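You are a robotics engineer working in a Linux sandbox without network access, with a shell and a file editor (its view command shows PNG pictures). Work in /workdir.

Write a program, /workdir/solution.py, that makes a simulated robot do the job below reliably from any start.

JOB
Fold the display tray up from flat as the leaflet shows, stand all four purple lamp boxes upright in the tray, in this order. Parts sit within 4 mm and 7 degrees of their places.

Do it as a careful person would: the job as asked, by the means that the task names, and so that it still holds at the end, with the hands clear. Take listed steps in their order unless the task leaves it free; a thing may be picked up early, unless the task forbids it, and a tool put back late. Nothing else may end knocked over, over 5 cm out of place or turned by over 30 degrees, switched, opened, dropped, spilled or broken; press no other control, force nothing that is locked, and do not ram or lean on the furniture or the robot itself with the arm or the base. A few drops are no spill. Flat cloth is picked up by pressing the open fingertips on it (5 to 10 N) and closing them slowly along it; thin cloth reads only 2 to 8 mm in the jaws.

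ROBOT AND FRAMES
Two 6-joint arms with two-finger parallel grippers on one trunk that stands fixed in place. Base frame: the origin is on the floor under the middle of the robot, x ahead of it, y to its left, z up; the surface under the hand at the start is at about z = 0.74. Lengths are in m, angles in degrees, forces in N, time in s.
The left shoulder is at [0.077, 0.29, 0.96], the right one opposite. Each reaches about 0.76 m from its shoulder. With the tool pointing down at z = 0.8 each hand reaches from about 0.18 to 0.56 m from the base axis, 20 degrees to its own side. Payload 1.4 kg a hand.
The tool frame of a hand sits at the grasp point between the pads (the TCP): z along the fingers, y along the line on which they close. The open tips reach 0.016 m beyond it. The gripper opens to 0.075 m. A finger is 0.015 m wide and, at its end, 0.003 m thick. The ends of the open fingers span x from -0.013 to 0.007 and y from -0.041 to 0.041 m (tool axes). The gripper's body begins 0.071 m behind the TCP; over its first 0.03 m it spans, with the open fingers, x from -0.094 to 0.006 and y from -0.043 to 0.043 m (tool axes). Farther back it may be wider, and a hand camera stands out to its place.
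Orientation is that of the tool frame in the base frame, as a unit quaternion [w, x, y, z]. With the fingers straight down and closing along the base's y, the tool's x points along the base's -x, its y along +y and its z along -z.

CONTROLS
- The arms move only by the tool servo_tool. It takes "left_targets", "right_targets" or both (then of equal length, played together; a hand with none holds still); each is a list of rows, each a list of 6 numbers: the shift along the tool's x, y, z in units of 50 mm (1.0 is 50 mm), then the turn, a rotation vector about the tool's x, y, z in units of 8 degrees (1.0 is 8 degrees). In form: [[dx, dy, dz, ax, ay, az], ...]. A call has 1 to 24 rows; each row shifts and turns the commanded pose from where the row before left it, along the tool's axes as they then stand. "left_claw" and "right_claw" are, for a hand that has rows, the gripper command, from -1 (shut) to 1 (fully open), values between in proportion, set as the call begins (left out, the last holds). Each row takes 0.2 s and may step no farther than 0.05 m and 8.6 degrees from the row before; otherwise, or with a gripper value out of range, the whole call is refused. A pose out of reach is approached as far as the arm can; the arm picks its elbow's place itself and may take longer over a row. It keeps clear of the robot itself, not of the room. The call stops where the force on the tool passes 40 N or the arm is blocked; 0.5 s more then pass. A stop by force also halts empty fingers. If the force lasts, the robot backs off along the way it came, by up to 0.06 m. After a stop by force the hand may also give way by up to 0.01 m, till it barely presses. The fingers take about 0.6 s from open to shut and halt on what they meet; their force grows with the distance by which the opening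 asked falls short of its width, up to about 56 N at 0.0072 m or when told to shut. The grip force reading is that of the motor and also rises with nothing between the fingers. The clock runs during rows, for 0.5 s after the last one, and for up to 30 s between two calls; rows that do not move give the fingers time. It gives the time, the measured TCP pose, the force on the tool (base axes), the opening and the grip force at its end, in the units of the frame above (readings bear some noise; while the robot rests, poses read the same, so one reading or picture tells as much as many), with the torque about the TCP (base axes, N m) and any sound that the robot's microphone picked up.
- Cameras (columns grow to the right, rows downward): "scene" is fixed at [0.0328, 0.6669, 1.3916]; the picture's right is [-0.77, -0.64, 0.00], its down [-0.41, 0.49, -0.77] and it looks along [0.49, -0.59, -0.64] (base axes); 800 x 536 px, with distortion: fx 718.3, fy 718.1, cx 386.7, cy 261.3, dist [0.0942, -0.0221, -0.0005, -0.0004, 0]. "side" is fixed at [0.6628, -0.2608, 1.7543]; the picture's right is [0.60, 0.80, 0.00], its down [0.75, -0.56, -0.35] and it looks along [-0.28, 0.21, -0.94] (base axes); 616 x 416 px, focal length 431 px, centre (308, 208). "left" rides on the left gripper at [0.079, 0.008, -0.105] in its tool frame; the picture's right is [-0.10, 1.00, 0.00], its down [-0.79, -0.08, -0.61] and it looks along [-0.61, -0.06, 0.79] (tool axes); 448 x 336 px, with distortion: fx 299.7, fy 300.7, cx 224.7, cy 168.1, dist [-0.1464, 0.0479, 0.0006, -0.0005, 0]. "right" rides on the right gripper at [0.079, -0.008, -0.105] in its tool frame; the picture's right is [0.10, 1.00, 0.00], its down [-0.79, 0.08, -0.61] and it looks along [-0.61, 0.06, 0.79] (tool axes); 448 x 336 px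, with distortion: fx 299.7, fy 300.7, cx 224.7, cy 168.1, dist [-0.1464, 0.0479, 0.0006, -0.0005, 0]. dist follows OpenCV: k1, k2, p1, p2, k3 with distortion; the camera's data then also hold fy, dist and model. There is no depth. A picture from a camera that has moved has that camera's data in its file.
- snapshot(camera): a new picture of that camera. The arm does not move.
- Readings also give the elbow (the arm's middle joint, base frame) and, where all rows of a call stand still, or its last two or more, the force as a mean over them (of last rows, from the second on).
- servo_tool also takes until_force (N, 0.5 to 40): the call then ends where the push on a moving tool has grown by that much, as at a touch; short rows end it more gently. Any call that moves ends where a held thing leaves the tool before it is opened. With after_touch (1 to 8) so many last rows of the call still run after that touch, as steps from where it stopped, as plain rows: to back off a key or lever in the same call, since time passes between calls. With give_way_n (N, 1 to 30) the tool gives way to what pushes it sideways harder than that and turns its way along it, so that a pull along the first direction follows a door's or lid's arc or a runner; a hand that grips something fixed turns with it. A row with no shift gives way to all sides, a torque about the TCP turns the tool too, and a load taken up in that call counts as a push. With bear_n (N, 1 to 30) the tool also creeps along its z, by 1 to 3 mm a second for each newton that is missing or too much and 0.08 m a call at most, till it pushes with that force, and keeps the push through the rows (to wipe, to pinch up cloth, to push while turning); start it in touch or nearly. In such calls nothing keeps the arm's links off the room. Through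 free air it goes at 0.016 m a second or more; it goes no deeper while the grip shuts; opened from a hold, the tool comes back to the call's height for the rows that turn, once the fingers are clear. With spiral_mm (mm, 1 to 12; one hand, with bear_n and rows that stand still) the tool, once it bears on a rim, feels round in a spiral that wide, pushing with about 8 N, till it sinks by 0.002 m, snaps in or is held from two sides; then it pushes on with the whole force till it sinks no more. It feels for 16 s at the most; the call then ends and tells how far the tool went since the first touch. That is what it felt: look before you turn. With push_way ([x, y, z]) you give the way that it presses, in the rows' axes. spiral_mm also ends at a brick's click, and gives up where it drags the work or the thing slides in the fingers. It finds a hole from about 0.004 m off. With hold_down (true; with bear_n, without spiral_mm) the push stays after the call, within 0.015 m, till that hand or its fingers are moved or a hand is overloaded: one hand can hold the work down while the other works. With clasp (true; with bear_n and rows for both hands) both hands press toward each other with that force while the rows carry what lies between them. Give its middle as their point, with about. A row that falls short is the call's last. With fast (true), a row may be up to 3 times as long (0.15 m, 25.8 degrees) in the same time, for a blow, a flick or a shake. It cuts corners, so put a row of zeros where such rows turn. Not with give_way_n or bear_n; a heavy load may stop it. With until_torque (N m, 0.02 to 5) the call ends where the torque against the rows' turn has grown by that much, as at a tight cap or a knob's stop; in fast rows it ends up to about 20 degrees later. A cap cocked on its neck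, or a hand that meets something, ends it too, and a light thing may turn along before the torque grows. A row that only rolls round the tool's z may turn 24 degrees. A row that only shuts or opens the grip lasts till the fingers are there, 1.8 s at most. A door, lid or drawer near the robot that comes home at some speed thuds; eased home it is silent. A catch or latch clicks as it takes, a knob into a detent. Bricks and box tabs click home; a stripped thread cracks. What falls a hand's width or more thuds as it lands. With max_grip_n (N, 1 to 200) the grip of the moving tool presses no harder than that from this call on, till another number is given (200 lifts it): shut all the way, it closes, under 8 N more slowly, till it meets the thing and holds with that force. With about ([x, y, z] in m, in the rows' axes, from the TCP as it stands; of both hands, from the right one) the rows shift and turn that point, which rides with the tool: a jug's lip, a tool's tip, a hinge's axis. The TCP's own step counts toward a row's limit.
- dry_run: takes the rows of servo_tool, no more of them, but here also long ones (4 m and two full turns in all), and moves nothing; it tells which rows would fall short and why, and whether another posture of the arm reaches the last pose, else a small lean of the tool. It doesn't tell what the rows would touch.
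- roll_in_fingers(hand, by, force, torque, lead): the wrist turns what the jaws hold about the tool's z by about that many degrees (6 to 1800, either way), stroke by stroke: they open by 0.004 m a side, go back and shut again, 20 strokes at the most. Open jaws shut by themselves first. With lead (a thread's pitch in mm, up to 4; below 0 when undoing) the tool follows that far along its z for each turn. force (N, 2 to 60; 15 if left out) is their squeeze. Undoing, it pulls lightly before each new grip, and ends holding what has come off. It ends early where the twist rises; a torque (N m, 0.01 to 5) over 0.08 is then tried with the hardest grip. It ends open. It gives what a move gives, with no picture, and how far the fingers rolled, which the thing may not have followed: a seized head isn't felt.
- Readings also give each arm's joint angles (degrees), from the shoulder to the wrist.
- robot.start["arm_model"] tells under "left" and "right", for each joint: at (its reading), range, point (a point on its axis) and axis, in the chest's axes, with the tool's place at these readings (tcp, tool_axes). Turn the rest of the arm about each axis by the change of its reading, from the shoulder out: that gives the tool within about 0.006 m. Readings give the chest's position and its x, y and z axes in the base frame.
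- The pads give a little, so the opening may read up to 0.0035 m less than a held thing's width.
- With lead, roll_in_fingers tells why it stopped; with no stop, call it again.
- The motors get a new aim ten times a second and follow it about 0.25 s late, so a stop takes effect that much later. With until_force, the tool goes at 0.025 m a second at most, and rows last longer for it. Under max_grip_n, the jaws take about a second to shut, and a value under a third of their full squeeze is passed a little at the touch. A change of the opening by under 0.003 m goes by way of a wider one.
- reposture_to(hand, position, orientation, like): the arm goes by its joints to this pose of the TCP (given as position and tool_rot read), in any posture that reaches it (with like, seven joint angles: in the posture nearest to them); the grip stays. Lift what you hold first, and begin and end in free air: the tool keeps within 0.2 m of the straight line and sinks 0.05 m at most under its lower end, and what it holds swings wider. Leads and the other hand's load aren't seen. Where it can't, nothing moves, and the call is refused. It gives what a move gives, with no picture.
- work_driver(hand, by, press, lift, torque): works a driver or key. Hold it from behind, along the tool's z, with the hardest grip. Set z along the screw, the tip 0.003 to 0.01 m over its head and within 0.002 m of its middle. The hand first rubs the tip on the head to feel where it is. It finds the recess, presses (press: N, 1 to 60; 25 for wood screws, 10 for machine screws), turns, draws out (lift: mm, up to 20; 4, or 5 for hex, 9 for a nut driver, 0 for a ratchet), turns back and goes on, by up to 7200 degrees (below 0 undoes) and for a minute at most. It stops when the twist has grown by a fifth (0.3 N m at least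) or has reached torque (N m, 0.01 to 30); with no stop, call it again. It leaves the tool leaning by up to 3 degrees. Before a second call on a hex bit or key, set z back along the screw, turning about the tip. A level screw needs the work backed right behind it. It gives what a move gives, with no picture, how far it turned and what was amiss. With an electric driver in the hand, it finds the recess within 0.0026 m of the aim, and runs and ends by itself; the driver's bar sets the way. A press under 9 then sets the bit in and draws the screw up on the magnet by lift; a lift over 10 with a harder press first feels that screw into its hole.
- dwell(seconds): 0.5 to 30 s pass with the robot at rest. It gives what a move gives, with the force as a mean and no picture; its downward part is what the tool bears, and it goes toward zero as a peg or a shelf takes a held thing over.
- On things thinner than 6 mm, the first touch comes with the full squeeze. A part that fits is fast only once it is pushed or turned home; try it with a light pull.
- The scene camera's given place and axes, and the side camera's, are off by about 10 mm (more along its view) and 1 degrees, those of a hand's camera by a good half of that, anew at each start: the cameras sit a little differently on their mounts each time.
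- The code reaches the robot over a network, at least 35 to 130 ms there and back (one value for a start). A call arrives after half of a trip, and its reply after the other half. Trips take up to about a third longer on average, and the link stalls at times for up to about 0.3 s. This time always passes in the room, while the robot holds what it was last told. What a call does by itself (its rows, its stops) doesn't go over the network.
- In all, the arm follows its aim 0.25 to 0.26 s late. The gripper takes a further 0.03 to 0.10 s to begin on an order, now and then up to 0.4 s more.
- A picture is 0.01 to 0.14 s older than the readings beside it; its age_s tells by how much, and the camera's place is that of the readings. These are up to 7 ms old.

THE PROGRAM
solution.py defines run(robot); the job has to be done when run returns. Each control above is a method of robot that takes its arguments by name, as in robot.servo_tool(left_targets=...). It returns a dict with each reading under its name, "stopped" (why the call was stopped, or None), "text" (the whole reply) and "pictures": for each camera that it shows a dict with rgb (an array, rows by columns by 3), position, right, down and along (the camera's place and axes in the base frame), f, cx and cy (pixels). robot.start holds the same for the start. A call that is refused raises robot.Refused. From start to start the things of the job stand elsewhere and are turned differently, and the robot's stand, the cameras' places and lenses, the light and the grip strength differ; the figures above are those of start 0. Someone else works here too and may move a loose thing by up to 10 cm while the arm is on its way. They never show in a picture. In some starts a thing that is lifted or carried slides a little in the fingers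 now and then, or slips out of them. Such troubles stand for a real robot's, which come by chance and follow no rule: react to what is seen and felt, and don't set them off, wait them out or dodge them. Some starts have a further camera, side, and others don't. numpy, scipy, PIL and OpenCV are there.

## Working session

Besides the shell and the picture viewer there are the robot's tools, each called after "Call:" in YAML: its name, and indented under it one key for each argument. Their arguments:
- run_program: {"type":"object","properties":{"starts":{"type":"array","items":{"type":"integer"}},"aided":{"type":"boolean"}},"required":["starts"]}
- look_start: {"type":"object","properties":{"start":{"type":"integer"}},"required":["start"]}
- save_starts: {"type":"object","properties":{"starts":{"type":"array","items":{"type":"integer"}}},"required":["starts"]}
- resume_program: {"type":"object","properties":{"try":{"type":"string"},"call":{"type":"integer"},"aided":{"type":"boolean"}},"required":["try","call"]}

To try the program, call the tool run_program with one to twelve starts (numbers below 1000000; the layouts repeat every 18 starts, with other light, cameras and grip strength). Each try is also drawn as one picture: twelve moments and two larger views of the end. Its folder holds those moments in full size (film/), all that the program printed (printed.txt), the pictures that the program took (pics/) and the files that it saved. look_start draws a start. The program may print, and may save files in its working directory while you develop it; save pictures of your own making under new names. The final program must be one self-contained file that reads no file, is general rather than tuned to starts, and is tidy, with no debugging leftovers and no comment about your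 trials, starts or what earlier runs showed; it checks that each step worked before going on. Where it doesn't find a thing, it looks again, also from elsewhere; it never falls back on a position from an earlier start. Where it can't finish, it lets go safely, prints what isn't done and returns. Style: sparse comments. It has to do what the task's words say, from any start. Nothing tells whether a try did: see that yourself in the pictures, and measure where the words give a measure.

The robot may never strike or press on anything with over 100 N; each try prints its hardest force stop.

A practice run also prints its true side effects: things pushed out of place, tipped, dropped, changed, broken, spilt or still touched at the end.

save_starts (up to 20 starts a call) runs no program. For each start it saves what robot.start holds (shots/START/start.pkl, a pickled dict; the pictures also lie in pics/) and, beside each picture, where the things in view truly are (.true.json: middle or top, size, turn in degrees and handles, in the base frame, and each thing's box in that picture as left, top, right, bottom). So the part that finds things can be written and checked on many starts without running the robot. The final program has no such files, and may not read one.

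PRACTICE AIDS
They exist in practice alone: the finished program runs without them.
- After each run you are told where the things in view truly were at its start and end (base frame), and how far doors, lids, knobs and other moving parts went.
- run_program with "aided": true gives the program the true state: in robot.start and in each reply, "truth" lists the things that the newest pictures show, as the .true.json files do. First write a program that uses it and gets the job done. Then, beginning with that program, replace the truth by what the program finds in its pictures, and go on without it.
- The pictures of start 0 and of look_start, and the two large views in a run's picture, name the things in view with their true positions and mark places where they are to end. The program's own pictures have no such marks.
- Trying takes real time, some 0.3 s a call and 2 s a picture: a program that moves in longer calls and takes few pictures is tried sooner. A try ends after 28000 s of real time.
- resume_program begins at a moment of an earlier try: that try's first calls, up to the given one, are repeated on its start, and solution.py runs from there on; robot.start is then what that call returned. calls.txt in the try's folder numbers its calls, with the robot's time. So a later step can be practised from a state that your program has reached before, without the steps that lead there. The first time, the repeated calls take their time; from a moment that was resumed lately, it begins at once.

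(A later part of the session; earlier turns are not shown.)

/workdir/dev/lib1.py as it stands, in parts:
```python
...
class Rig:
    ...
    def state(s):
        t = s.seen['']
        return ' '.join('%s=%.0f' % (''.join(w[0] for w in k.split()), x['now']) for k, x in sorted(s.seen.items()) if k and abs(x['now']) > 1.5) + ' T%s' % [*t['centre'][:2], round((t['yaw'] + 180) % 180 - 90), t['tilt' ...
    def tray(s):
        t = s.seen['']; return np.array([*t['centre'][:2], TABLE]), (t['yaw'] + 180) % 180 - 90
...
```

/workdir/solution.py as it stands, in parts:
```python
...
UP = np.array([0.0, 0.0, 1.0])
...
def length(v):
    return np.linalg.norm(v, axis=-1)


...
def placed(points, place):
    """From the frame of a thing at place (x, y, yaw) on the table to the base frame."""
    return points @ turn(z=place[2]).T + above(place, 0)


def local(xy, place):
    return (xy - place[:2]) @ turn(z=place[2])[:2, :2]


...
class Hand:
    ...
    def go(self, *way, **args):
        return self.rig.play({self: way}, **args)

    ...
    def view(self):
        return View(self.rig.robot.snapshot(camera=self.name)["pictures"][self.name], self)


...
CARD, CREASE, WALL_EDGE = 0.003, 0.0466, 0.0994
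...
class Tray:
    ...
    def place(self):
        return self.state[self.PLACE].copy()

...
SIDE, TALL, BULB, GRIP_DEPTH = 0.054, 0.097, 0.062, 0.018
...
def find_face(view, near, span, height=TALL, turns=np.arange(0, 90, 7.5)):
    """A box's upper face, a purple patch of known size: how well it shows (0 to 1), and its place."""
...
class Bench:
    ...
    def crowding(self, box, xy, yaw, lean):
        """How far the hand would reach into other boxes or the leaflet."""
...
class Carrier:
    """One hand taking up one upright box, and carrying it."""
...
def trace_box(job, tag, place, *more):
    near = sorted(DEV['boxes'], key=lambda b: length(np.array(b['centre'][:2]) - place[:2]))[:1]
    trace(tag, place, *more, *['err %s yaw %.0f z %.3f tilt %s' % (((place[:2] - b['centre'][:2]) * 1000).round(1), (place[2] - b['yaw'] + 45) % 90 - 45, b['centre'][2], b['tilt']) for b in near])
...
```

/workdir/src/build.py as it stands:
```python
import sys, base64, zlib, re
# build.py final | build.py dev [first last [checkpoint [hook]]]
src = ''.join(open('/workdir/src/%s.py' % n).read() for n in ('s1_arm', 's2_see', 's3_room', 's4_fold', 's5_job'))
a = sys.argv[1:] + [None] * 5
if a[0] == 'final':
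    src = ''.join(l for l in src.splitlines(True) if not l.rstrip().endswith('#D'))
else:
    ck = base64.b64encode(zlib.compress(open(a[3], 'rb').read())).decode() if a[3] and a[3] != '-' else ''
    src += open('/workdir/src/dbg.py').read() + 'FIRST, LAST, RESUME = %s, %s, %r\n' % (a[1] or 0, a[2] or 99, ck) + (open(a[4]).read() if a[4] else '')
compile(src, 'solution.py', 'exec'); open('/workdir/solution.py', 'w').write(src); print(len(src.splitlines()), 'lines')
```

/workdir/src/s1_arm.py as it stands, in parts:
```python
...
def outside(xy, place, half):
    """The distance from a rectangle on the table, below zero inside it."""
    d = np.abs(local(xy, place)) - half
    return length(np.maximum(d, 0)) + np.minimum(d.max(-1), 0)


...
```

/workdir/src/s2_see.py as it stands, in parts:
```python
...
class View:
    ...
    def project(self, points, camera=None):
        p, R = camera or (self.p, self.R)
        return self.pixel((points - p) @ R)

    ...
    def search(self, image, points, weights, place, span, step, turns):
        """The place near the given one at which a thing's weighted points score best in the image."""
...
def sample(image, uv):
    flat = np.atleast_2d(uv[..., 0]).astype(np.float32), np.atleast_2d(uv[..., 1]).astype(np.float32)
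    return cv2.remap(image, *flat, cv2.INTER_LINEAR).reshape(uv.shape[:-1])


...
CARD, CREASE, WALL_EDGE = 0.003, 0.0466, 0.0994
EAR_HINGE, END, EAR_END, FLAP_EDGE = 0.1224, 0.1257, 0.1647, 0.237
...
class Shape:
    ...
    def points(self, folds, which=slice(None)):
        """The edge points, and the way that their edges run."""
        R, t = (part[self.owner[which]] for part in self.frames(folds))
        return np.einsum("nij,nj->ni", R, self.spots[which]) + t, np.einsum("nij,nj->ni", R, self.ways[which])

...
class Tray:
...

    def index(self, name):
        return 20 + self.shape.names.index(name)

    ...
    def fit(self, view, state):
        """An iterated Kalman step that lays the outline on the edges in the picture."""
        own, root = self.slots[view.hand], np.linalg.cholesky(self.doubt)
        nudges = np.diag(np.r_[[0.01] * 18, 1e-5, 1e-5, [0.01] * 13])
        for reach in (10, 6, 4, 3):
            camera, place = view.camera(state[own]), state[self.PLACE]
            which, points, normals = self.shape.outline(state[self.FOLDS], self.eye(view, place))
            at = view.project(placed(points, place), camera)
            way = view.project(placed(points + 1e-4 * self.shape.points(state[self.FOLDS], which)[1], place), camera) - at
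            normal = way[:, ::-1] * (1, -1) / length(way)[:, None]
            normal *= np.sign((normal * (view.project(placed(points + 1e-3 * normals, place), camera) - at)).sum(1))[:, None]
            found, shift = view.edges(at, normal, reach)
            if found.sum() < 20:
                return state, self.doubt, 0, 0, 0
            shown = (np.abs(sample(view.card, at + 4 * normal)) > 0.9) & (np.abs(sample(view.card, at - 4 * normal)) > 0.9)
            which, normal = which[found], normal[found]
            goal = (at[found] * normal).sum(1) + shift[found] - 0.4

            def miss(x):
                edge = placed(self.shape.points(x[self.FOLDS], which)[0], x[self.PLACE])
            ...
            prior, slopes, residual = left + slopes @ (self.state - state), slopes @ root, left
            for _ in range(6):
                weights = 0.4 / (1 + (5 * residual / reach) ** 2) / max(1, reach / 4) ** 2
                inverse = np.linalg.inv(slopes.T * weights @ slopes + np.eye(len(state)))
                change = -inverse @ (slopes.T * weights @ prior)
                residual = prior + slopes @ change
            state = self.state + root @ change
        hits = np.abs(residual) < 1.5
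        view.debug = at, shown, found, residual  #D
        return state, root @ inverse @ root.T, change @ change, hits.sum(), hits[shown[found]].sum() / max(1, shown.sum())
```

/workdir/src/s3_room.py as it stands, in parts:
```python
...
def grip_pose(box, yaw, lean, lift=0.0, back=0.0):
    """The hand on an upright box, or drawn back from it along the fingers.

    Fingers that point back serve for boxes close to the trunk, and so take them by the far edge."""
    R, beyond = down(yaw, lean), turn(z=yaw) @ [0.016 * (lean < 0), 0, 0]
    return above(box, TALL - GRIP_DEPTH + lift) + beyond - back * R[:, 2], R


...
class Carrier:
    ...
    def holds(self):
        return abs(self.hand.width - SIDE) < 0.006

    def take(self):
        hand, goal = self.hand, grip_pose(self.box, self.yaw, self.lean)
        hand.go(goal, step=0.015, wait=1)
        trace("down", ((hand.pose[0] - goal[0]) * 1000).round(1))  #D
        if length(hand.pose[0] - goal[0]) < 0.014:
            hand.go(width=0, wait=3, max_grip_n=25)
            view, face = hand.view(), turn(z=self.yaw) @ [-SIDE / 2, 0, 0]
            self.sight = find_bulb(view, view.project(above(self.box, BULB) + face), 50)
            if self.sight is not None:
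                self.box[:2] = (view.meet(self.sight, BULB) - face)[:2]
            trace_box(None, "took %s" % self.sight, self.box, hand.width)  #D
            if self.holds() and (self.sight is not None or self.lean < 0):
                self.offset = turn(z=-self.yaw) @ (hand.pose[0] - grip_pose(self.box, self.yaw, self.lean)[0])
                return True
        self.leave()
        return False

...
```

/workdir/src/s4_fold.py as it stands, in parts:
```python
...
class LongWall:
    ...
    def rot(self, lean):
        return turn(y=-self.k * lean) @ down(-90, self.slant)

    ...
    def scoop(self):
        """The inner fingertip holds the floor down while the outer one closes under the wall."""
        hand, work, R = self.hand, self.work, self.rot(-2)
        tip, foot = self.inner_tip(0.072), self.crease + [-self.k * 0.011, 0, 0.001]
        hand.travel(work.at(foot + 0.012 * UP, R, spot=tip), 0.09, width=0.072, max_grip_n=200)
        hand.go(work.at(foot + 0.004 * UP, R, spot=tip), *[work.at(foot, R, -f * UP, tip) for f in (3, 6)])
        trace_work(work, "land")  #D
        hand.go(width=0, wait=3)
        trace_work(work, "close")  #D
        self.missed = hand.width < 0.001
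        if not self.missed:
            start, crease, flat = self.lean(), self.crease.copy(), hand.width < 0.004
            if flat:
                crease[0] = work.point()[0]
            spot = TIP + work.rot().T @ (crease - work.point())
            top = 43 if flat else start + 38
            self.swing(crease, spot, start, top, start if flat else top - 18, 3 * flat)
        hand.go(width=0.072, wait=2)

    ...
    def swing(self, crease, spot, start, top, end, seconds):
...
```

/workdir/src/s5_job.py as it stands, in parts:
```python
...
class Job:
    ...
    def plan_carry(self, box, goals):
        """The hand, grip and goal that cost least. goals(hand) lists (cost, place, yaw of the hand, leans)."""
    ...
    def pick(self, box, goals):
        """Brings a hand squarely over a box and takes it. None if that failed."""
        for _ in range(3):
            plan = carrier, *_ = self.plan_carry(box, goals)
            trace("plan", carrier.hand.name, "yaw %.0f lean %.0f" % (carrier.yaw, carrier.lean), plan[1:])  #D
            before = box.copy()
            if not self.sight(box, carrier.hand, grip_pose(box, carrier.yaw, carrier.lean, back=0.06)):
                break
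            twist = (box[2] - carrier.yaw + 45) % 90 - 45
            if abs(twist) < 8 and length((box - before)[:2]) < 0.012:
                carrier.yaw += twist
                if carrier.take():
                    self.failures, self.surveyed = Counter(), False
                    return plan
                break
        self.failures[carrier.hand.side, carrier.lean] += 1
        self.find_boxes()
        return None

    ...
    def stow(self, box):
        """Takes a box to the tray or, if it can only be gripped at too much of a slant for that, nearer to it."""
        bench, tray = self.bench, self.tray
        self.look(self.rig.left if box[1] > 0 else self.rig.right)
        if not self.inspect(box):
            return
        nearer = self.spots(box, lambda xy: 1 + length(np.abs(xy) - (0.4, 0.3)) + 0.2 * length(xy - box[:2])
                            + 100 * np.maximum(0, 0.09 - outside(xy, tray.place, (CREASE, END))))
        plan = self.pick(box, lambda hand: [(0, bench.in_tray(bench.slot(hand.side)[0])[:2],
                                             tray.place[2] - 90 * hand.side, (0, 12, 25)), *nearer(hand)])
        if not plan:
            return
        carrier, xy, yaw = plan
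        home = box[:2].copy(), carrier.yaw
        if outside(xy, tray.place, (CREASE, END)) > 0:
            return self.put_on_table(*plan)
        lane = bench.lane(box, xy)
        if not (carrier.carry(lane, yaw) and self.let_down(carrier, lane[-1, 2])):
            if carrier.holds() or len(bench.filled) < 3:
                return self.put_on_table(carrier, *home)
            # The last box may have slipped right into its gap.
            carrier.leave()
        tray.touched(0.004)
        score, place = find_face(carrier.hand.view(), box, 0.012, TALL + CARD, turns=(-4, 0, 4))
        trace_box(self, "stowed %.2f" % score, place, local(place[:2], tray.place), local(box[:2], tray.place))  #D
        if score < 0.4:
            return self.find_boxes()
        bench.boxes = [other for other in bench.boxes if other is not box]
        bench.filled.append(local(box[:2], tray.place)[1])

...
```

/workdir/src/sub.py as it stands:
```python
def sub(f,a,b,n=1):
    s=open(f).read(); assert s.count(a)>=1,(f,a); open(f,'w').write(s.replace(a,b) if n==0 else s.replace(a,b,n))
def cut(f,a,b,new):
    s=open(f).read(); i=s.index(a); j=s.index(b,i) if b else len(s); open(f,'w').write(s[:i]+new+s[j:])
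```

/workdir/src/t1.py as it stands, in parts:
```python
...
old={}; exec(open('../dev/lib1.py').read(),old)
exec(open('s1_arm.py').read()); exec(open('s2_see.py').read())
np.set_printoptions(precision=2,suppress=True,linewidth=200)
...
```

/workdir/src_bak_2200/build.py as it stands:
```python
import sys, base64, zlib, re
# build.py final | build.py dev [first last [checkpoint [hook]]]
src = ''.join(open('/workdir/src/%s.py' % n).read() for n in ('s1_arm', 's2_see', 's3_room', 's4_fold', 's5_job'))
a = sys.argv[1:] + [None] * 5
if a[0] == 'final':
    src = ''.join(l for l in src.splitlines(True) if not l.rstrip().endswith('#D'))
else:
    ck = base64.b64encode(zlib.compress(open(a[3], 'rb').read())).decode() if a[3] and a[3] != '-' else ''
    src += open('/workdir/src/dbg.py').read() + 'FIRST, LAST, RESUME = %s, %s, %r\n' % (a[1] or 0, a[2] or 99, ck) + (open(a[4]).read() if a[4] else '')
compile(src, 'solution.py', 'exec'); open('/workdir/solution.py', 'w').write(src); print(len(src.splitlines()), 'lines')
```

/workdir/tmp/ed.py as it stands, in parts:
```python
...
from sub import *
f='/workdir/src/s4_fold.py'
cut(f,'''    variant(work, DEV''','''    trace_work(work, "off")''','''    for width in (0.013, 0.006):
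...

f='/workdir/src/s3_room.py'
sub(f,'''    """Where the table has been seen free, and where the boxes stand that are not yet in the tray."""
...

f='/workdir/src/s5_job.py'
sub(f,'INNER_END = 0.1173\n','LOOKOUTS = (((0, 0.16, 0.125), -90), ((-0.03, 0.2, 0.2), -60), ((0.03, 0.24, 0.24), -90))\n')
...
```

View /tmp/a.png

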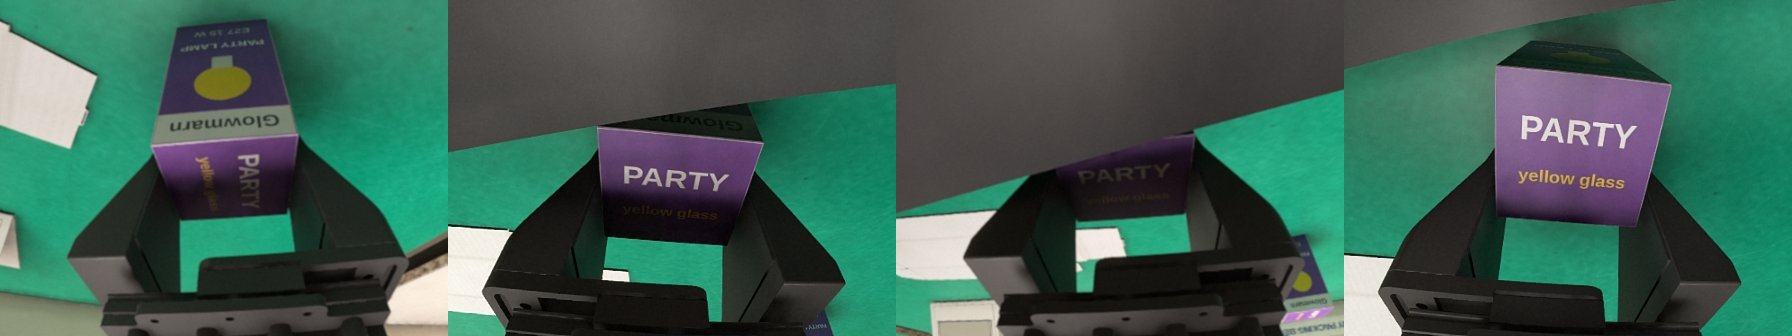

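```bash
cd /workdir/src && python3 - <<'E'
from sub import sub
sub('s3_room.py','''    def take(self):
        hand, goal = self.hand, grip_pose(self.box, self.yaw, self.lean)''','''    def take(self, exact):
        """For exact placing the bulb must show, as it tells how the box sits in the fingers."""
        hand, goal = self.hand, grip_pose(self.box, self.yaw, self.lean)''')
sub('s3_room.py','(self.sight is not None or self.lean < 0)','(self.sight is not None or not exact)')
sub('s5_job.py','plan = carrier, *_ = self.plan_carry(box, goals)','plan = carrier, xy, _ = self.plan_carry(box, goals)')
sub('s5_job.py','if carrier.take():','if carrier.take(exact=self.tray.holds(xy)):')
sub('s5_job.py','if outside(xy, tray.place, (CREASE, END)) > 0:\n            return self.put','if not tray.holds(xy):\n            return self.put')
sub('s2_see.py','''    def index(self, name):''','''    def holds(self, xy):
        return outside(xy, self.place, (CREASE, END)) < 0

    def index(self, name):''')
E
for s in 39 43 44 46 47; do echo "# $s"; grep -B3 -A3 "passed its limit" ../runs/061_start$s/log.txt | cut -c1-125; done
```

```text
# 39
162/290 land l [71.6 86.9  2. ] F [ 5 -3 -6] w 71.8 | bw=14 fw=84 T[0.39, -0.009, 2, 0]
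163/291 close l [71.1 85.8 21.9] F [  2  -1 -12] w 15.3 | bw=42 fw=84 T[0.384, -0.01, 2, 0]
164/294 held l [37.8 86.9 40. ] F [ 10  -2 -23] w 7.5 lean 32.9 | bw=97 fw=84 T[0.384, -0.01, 2, 0]
165/295   STOP stopped in row 3 (left hand): the force on the tool passed its limit at 40 N (the readings are from after the 
170/301 choices []
170/301 fit l sur 3 hits 101 sh 0.88 fw=85 bw=61 [0.377 -0.006 7.3] | bw=61 fw=84 T[0.39, -0.013, 7, 0]
172/303 fit l sur 2 hits 120 sh 0.99 fw=85 bw=61 [0.377 -0.006 7.3] | bw=61 fw=84 T[0.39, -0.013, 7, 0]
# 43
159/283 land l [76.1 86.1  3.1] F [-2  2 -7] w 72.0 | bw=12 fw=85 T[0.405, -0.011, -1, 0]
160/285 close l [75.5 84.9 23.2] F [ -1   0 -13] w 14.4 | bw=41 fw=85 T[0.401, -0.011, -1, 0]
161/287 held l [42.1 86.6 42.1] F [  8  -3 -19] w 7.8 lean 33.6 | bw=94 fw=85 T[0.401, -0.011, -1, 0]
162/288   STOP stopped in row 3 (left hand): the force on the tool passed its limit at 40 N (the readings are from after the 
167/294 choices []
167/294 fit l sur 4 hits 176 sh 0.99 fw=86 bw=59 [0.408 -0.003 4.6] | bw=60 fw=85 T[0.416, -0.015, 3, 0]
169/298 close l [46.9 90.5 31.7] F [-1  1 -2] w 2.1 | bw=89 fw=85 T[0.419, -0.015, 4, 0]
# 44
194/335 land l [72.8 86.8  4. ] F [ 2 -1 -7] w 72.0 | bw=14 fw=85 T[0.393, 0.017, 4, 0]
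195/336 close l [75.6 85.1 21.7] F [  0   0 -13] w 18.7 | bw=37 fw=85 T[0.388, 0.015, 4, 0]
196/339 held l [42.5 85.2 41.4] F [ 10  -1 -20] w 8.3 lean 33.8 | bw=97 fw=85 T[0.389, 0.015, 4, 0]
197/340   STOP stopped in row 3 (left hand): the force on the tool passed its limit at 40 N (the readings are from after the 
202/346 choices []
202/346 fit l sur 2 hits 121 sh 1.00 fw=86 bw=60 [0.400 -0.005 4.7] | bw=60 fw=85 T[0.397, 0.012, 8, 0]
204/349 close l [49.6 89.3 22.2] F [-4  2  0] w 2.0 | bw=90 fw=84 T[0.399, 0.01, 9, 0]
# 46
142/224 choices []
142/224 fit l sur 1 hits 188 sh 0.77 fw=16 [0.395 -0.001 18.9] | fw=13 T[0.4, 0.0, 19, 0]
144/227 land l [-74.2  87.8   4.7] F [ 0 -1 -5] w 71.8 | fw=13 T[0.4, 0.0, 19, 0]
145/228   STOP stopped in row 1 (left hand): the force on the tool passed its limit at 40 N (the readings are from after the 
145/228 close l [-70.1  82.7  10.6] F [ 1  0 -9] w 48.6 | fw=15 T[0.414, 0.001, 20, 0]
146/231 held l [-63.7  86.4  21. ] F [ 2  0 -7] w 48.3 lean 36.7 | fw=15 low=2 T[0.412, 0.0, 20, 15]
152/237 choices []
--
200/328 rock l [63.5 89.7  3.7] F [ -2  -1 -25] w 68.9 15 [3, 7] | bw=10 fw=86 T[0.381, 0.0, 0, 0]
201/330 rock l [60.8 90.5  8.6] F [ -2  -1 -25] w 62.9 21 [7, 13, 19] | bw=25 fw=86 T[0.381, 0.0, 0, 0]
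202/331 rock l [60.6 90.8 12.6] F [ -3   1 -21] w 54.0 21 [26, 32] | bw=37 fw=86 T[0.381, 0.0, 0, 0]
203/332   STOP stopped (left hand): the force on the tool passed its limit at 40 N (the readings are from after the stop); th
203/332 rocked l [71.3 89.3 19.2] F [ -4   2 -19] w 48.9 | bw=13 fw=85 T[0.379, 0.0, 0, 0]
209/338 choices []
209/338 fit l sur 1 hits 166 sh 0.98 fw=87 bw=12 [0.372 -0.001 1.0] | bw=13 fw=85 T[0.377, 0.0, 1, 0]
# 47
116/198 choices []
116/198 fit l sur 3 hits 111 sh 0.96 fw=39 [0.388 0.012 18.9] | fw=35 T[0.395, -0.001, 16, 0]
118/202 land l [-76.9  90.5   5.4] F [-1  1 -6] w 71.5 | fw=35 T[0.395, -0.001, 16, 0]
119/202   STOP stopped in row 1 (left hand): the force on the tool passed its limit at 40 N (the readings are from after the 
119/202 close l [-58.5  81.9  13.4] F [-2  1 -8] w 2.2 | fw=82 T[0.392, -0.007, 18, 1]
121/209 held l [-53.5  83.7   7.5] F [ 0 -2 -9] w 2.1 lean 44.0 | fw=133 T[0.39, -0.008, 18, 0]
127/216 choices []
```

```bash
cd /workdir/src && python3 - <<'E'
import glob,re
for f in sorted(glob.glob('/workdir/runs/05[68]_*/log.txt')+glob.glob('/workdir/runs/061_*/log.txt')):
    L=open(f).read().splitlines()
    for i,l in enumerate(L):
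        if ' held l ' in l and 'ear held' not in l:
            w=float(re.search(r' w ([\d.]+)',l).group(1))
            if w>4:
                nxt=next((x for x in L[i+1:i+6] if ' fit ' in x),'')
                print(f.split('/')[-2], re.sub(r'T\[.*','',l.split(' ',3)[3]), 'STOP' if 'STOP' in L[i+1] else '', '->', re.sub(r'T\[.*','',nxt.split('|')[-1]))
E
```

```text
056_start19 [-44.3  85.7  46.1] F [ -1  -5 -17] w 8.3 lean 33.1 | fw=85   ->  fw=42 
056_start26 [-42.5  87.   48.4] F [  0  -4 -14] w 7.9 lean 31.9 | fw=86   ->  fw=37 
056_start26 [44.7 85.5 42.3] F [ 10  -1 -22] w 9.1 lean 34.0 | bw=93 fw=86 lfe=-7 rfe=-7  STOP ->  bw=58 fw=86 lfe=-7 rfe=-7 
056_start38 [54.  85.1 41.8] F [  5   0 -15] w 12.4 lean 36.1 | bw=85 fw=79 lbe=-6 rbe=-6   ->  bw=85 fw=38 lbe=-6 rbe=-6 
058_start30 [-52.7  90.3  40.7] F [ -2  -3 -16] w 14.1 lean 34.5 | fw=72   ->  fw=31 
058_start35 [-65.8  89.5  21. ] F [ 3 -1 -6] w 47.0 lean 36.9 | fw=12 low=2   ->  fw=12 
061_start39 [37.8 86.9 40. ] F [ 10  -2 -23] w 7.5 lean 32.9 | bw=97 fw=84  STOP ->  bw=61 fw=84 
061_start43 [42.1 86.6 42.1] F [  8  -3 -19] w 7.8 lean 33.6 | bw=94 fw=85  STOP ->  bw=60 fw=85 
061_start44 [42.5 85.2 41.4] F [ 10  -1 -20] w 8.3 lean 33.8 | bw=97 fw=85  STOP ->  bw=60 fw=85 
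061_start46 [-63.7  86.4  21. ] F [ 2  0 -7] w 48.3 lean 36.7 | fw=15 low=2   ->  fw=14 
061_start47 [-49.3  86.1  45.4] F [ -1  -5 -15] w 8.7 lean 32.5 | fw=81   ->  fw=35 
061_start48 [-45.8  84.4  42.9] F [ -3  -6 -18] w 10.5 lean 32.0 | fw=84   ->  fw=36 
061_start48 [56.3 82.3 39.6] F [  6  -1 -17] w 14.5 lean 36.2 | bw=76 fw=85 lfe=-6 rfe=-6   ->  bw=36 fw=85 lfe=-6 rfe=-6 
061_start49 [40.5 85.5 42. ] F [ 11  -3 -22] w 7.7 lean 33.3 | bw=95 fw=85 lfe=-5 rfe=-5   ->  bw=58 fw=85 lfe=-5 rfe=-5 
061_start50 [-41.7  85.4  46.2] F [ -6  -6 -19] w 7.0 lean 31.7 | fw=93   ->  fw=47 
061_start50 [41.2 82.2 40.5] F [ 10  -3 -21] w 8.0 lean 33.4 | bw=97 fw=85   ->  bw=58 fw=84 
```

```bash
cd /workdir/src && python3 - <<'E'
from sub import sub
sub('s4_fold.py','self.missed = hand.width < 0.001','self.missed = not 0.001 < hand.width < 0.04')
sub('s4_fold.py','self.swing(crease, spot, start, top, start if flat else top - 18, 3 * flat)','self.swing(crease, spot, start, top, start if flat else top, 3 * flat)')
sub('s5_job.py','''        score, place = find_face(carrier.hand.view(), box, 0.012, TALL + CARD, turns=(-4, 0, 4))
        trace_box(self, "stowed %.2f" % score, place, local(place[:2], tray.place), local(box[:2], tray.place))  #D
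''','''        score, _ = find_face(carrier.hand.view(), box, 0.012, TALL + CARD, turns=(-4, 0, 4))
        trace_box(self, "stowed %.2f" % score, _, local(_[:2], tray.place), local(box[:2], tray.place))  #D
''')
E
python3 build.py final; awk 'length>120{print NR": "$0}' /workdir/solution.py
```

```text
1478 lines
460:         self.doubt = np.diag(np.array([0.9, 0.8, 0.9, 2.5, 2.5, 2.5, 0.5, 0.6, 0.5] * 2 + [0.1, 0.1, 20] + [0.3] * 12) ** 2)
494:         return view.search(view.card, np.vstack([points - normals, points + normals]), weights, place, span, step, turns)
537:             way = view.project(placed(points + 1e-4 * self.shape.points(state[self.FOLDS], which)[1], place), camera) - at
539:             normal *= np.sign((normal * (view.project(placed(points + 1e-3 * normals, place), camera) - at)).sum(1))[:, None]
543:             shown = (np.abs(sample(view.card, at + 4 * normal)) > 0.9) & (np.abs(sample(view.card, at - 4 * normal)) > 0.9)
562:         return state, root @ inverse @ root.T, change @ change, hits.sum(), hits[shown[found]].sum() / max(1, shown.sum())
921:         hand.go(*[work.at(crease, self.rot(a), -3 * UP, spot) for a in np.linspace(top, end, 2 + int((top - end) / 8))[1:]])
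1019:         for y, z, *force in ((0.115, 0.088, -3, 0), (0.097, 0.078, -3, -2), (0.086, 0.062, -2, -3), (0.085, 0.045, 0, -4)):
1199:                         total = own + cost + 0.0005 * abs(end_yaw - yaw) + 30 * self.bench.crowding(box, xy, end_yaw, lean)
```

```bash
cd /workdir/src && python3 - <<'E'
from sub import sub
sub('s2_see.py','''        self.doubt = np.diag(np.array([0.9, 0.8, 0.9, 2.5, 2.5, 2.5, 0.5, 0.6, 0.5] * 2 + [0.1, 0.1, 20] + [0.3] * 12) ** 2)
''','''        arm = [0.9, 0.8, 0.9, 2.5, 2.5, 2.5, 0.5, 0.6, 0.5]
        self.doubt = np.diag(np.square(arm * 2 + [0.1, 0.1, 20] + [0.3] * 12))
''')
sub('s2_see.py','''        return view.search(view.card, np.vstack([points - normals, points + normals]), weights, place, span, step, turns)
''','''        probes = np.vstack([points - normals, points + normals])
        return view.search(view.card, probes, weights, place, span, step, turns)
''')
sub('s2_see.py','''            at = view.project(placed(points, place), camera)
            way = view.project(placed(points + 1e-4 * self.shape.points(state[self.FOLDS], which)[1], place), camera) - at
            normal = way[:, ::-1] * (1, -1) / length(way)[:, None]
            normal *= np.sign((normal * (view.project(placed(points + 1e-3 * normals, place), camera) - at)).sum(1))[:, None]
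''','''            ways = self.shape.points(state[self.FOLDS], which)[1]
            at, along, out = (view.project(placed(points + d, place), camera) for d in (0, 1e-4 * ways, 1e-3 * normals))
            normal = (along - at)[:, ::-1] * (1, -1) / length(along - at)[:, None]
            normal *= np.sign((normal * (out - at)).sum(1))[:, None]
''')
sub('s2_see.py','''            shown = (np.abs(sample(view.card, at + 4 * normal)) > 0.9) & (np.abs(sample(view.card, at - 4 * normal)) > 0.9)
''','''            shown = np.all([np.abs(sample(view.card, at + d * normal)) > 0.9 for d in (4, -4)], axis=0)
''')
sub('s2_see.py','''        view.debug = at, shown, found, residual  #D
        return state, root @ inverse @ root.T, change @ change, hits.sum(), hits[shown[found]].sum() / max(1, shown.sum())
''','''        share = hits[shown[found]].sum() / max(1, shown.sum())
        return state, root @ inverse @ root.T, change @ change, hits.sum(), share
''')
sub('s4_fold.py','''        hand.go(*[work.at(crease, self.rot(a), -3 * UP, spot) for a in np.linspace(top, end, 2 + int((top - end) / 8))[1:]])
''','''        back = np.linspace(top, end, 2 + int((top - end) / 8))[1:]
        hand.go(*[work.at(crease, self.rot(a), -3 * UP, spot) for a in back])
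''')
sub('s4_fold.py','''((0.115, 0.088, -3, 0), (0.097, 0.078, -3, -2), (0.086, 0.062, -2, -3), (0.085, 0.045, 0, -4)):''','''((0.115, 0.088, -3, 0), (0.097, 0.078, -3, -2),
                             (0.086, 0.062, -2, -3), (0.085, 0.045, 0, -4)):''')
sub('s5_job.py','''                        total = own + cost + 0.0005 * abs(end_yaw - yaw) + 30 * self.bench.crowding(box, xy, end_yaw, lean)
                        plans.append((total, Carrier(box, hand, yaw, lean), xy, end_yaw))
''','''                        cost += 0.0005 * abs(end_yaw - yaw) + 30 * self.bench.crowding(box, xy, end_yaw, lean)
                        plans.append((own + cost, Carrier(box, hand, yaw, lean), xy, end_yaw))
''')
E
python3 build.py final; awk 'length>120{print NR": "$0}' /workdir/solution.py; python3 build.py dev
```

```text
1483 lines
1599 lines
```

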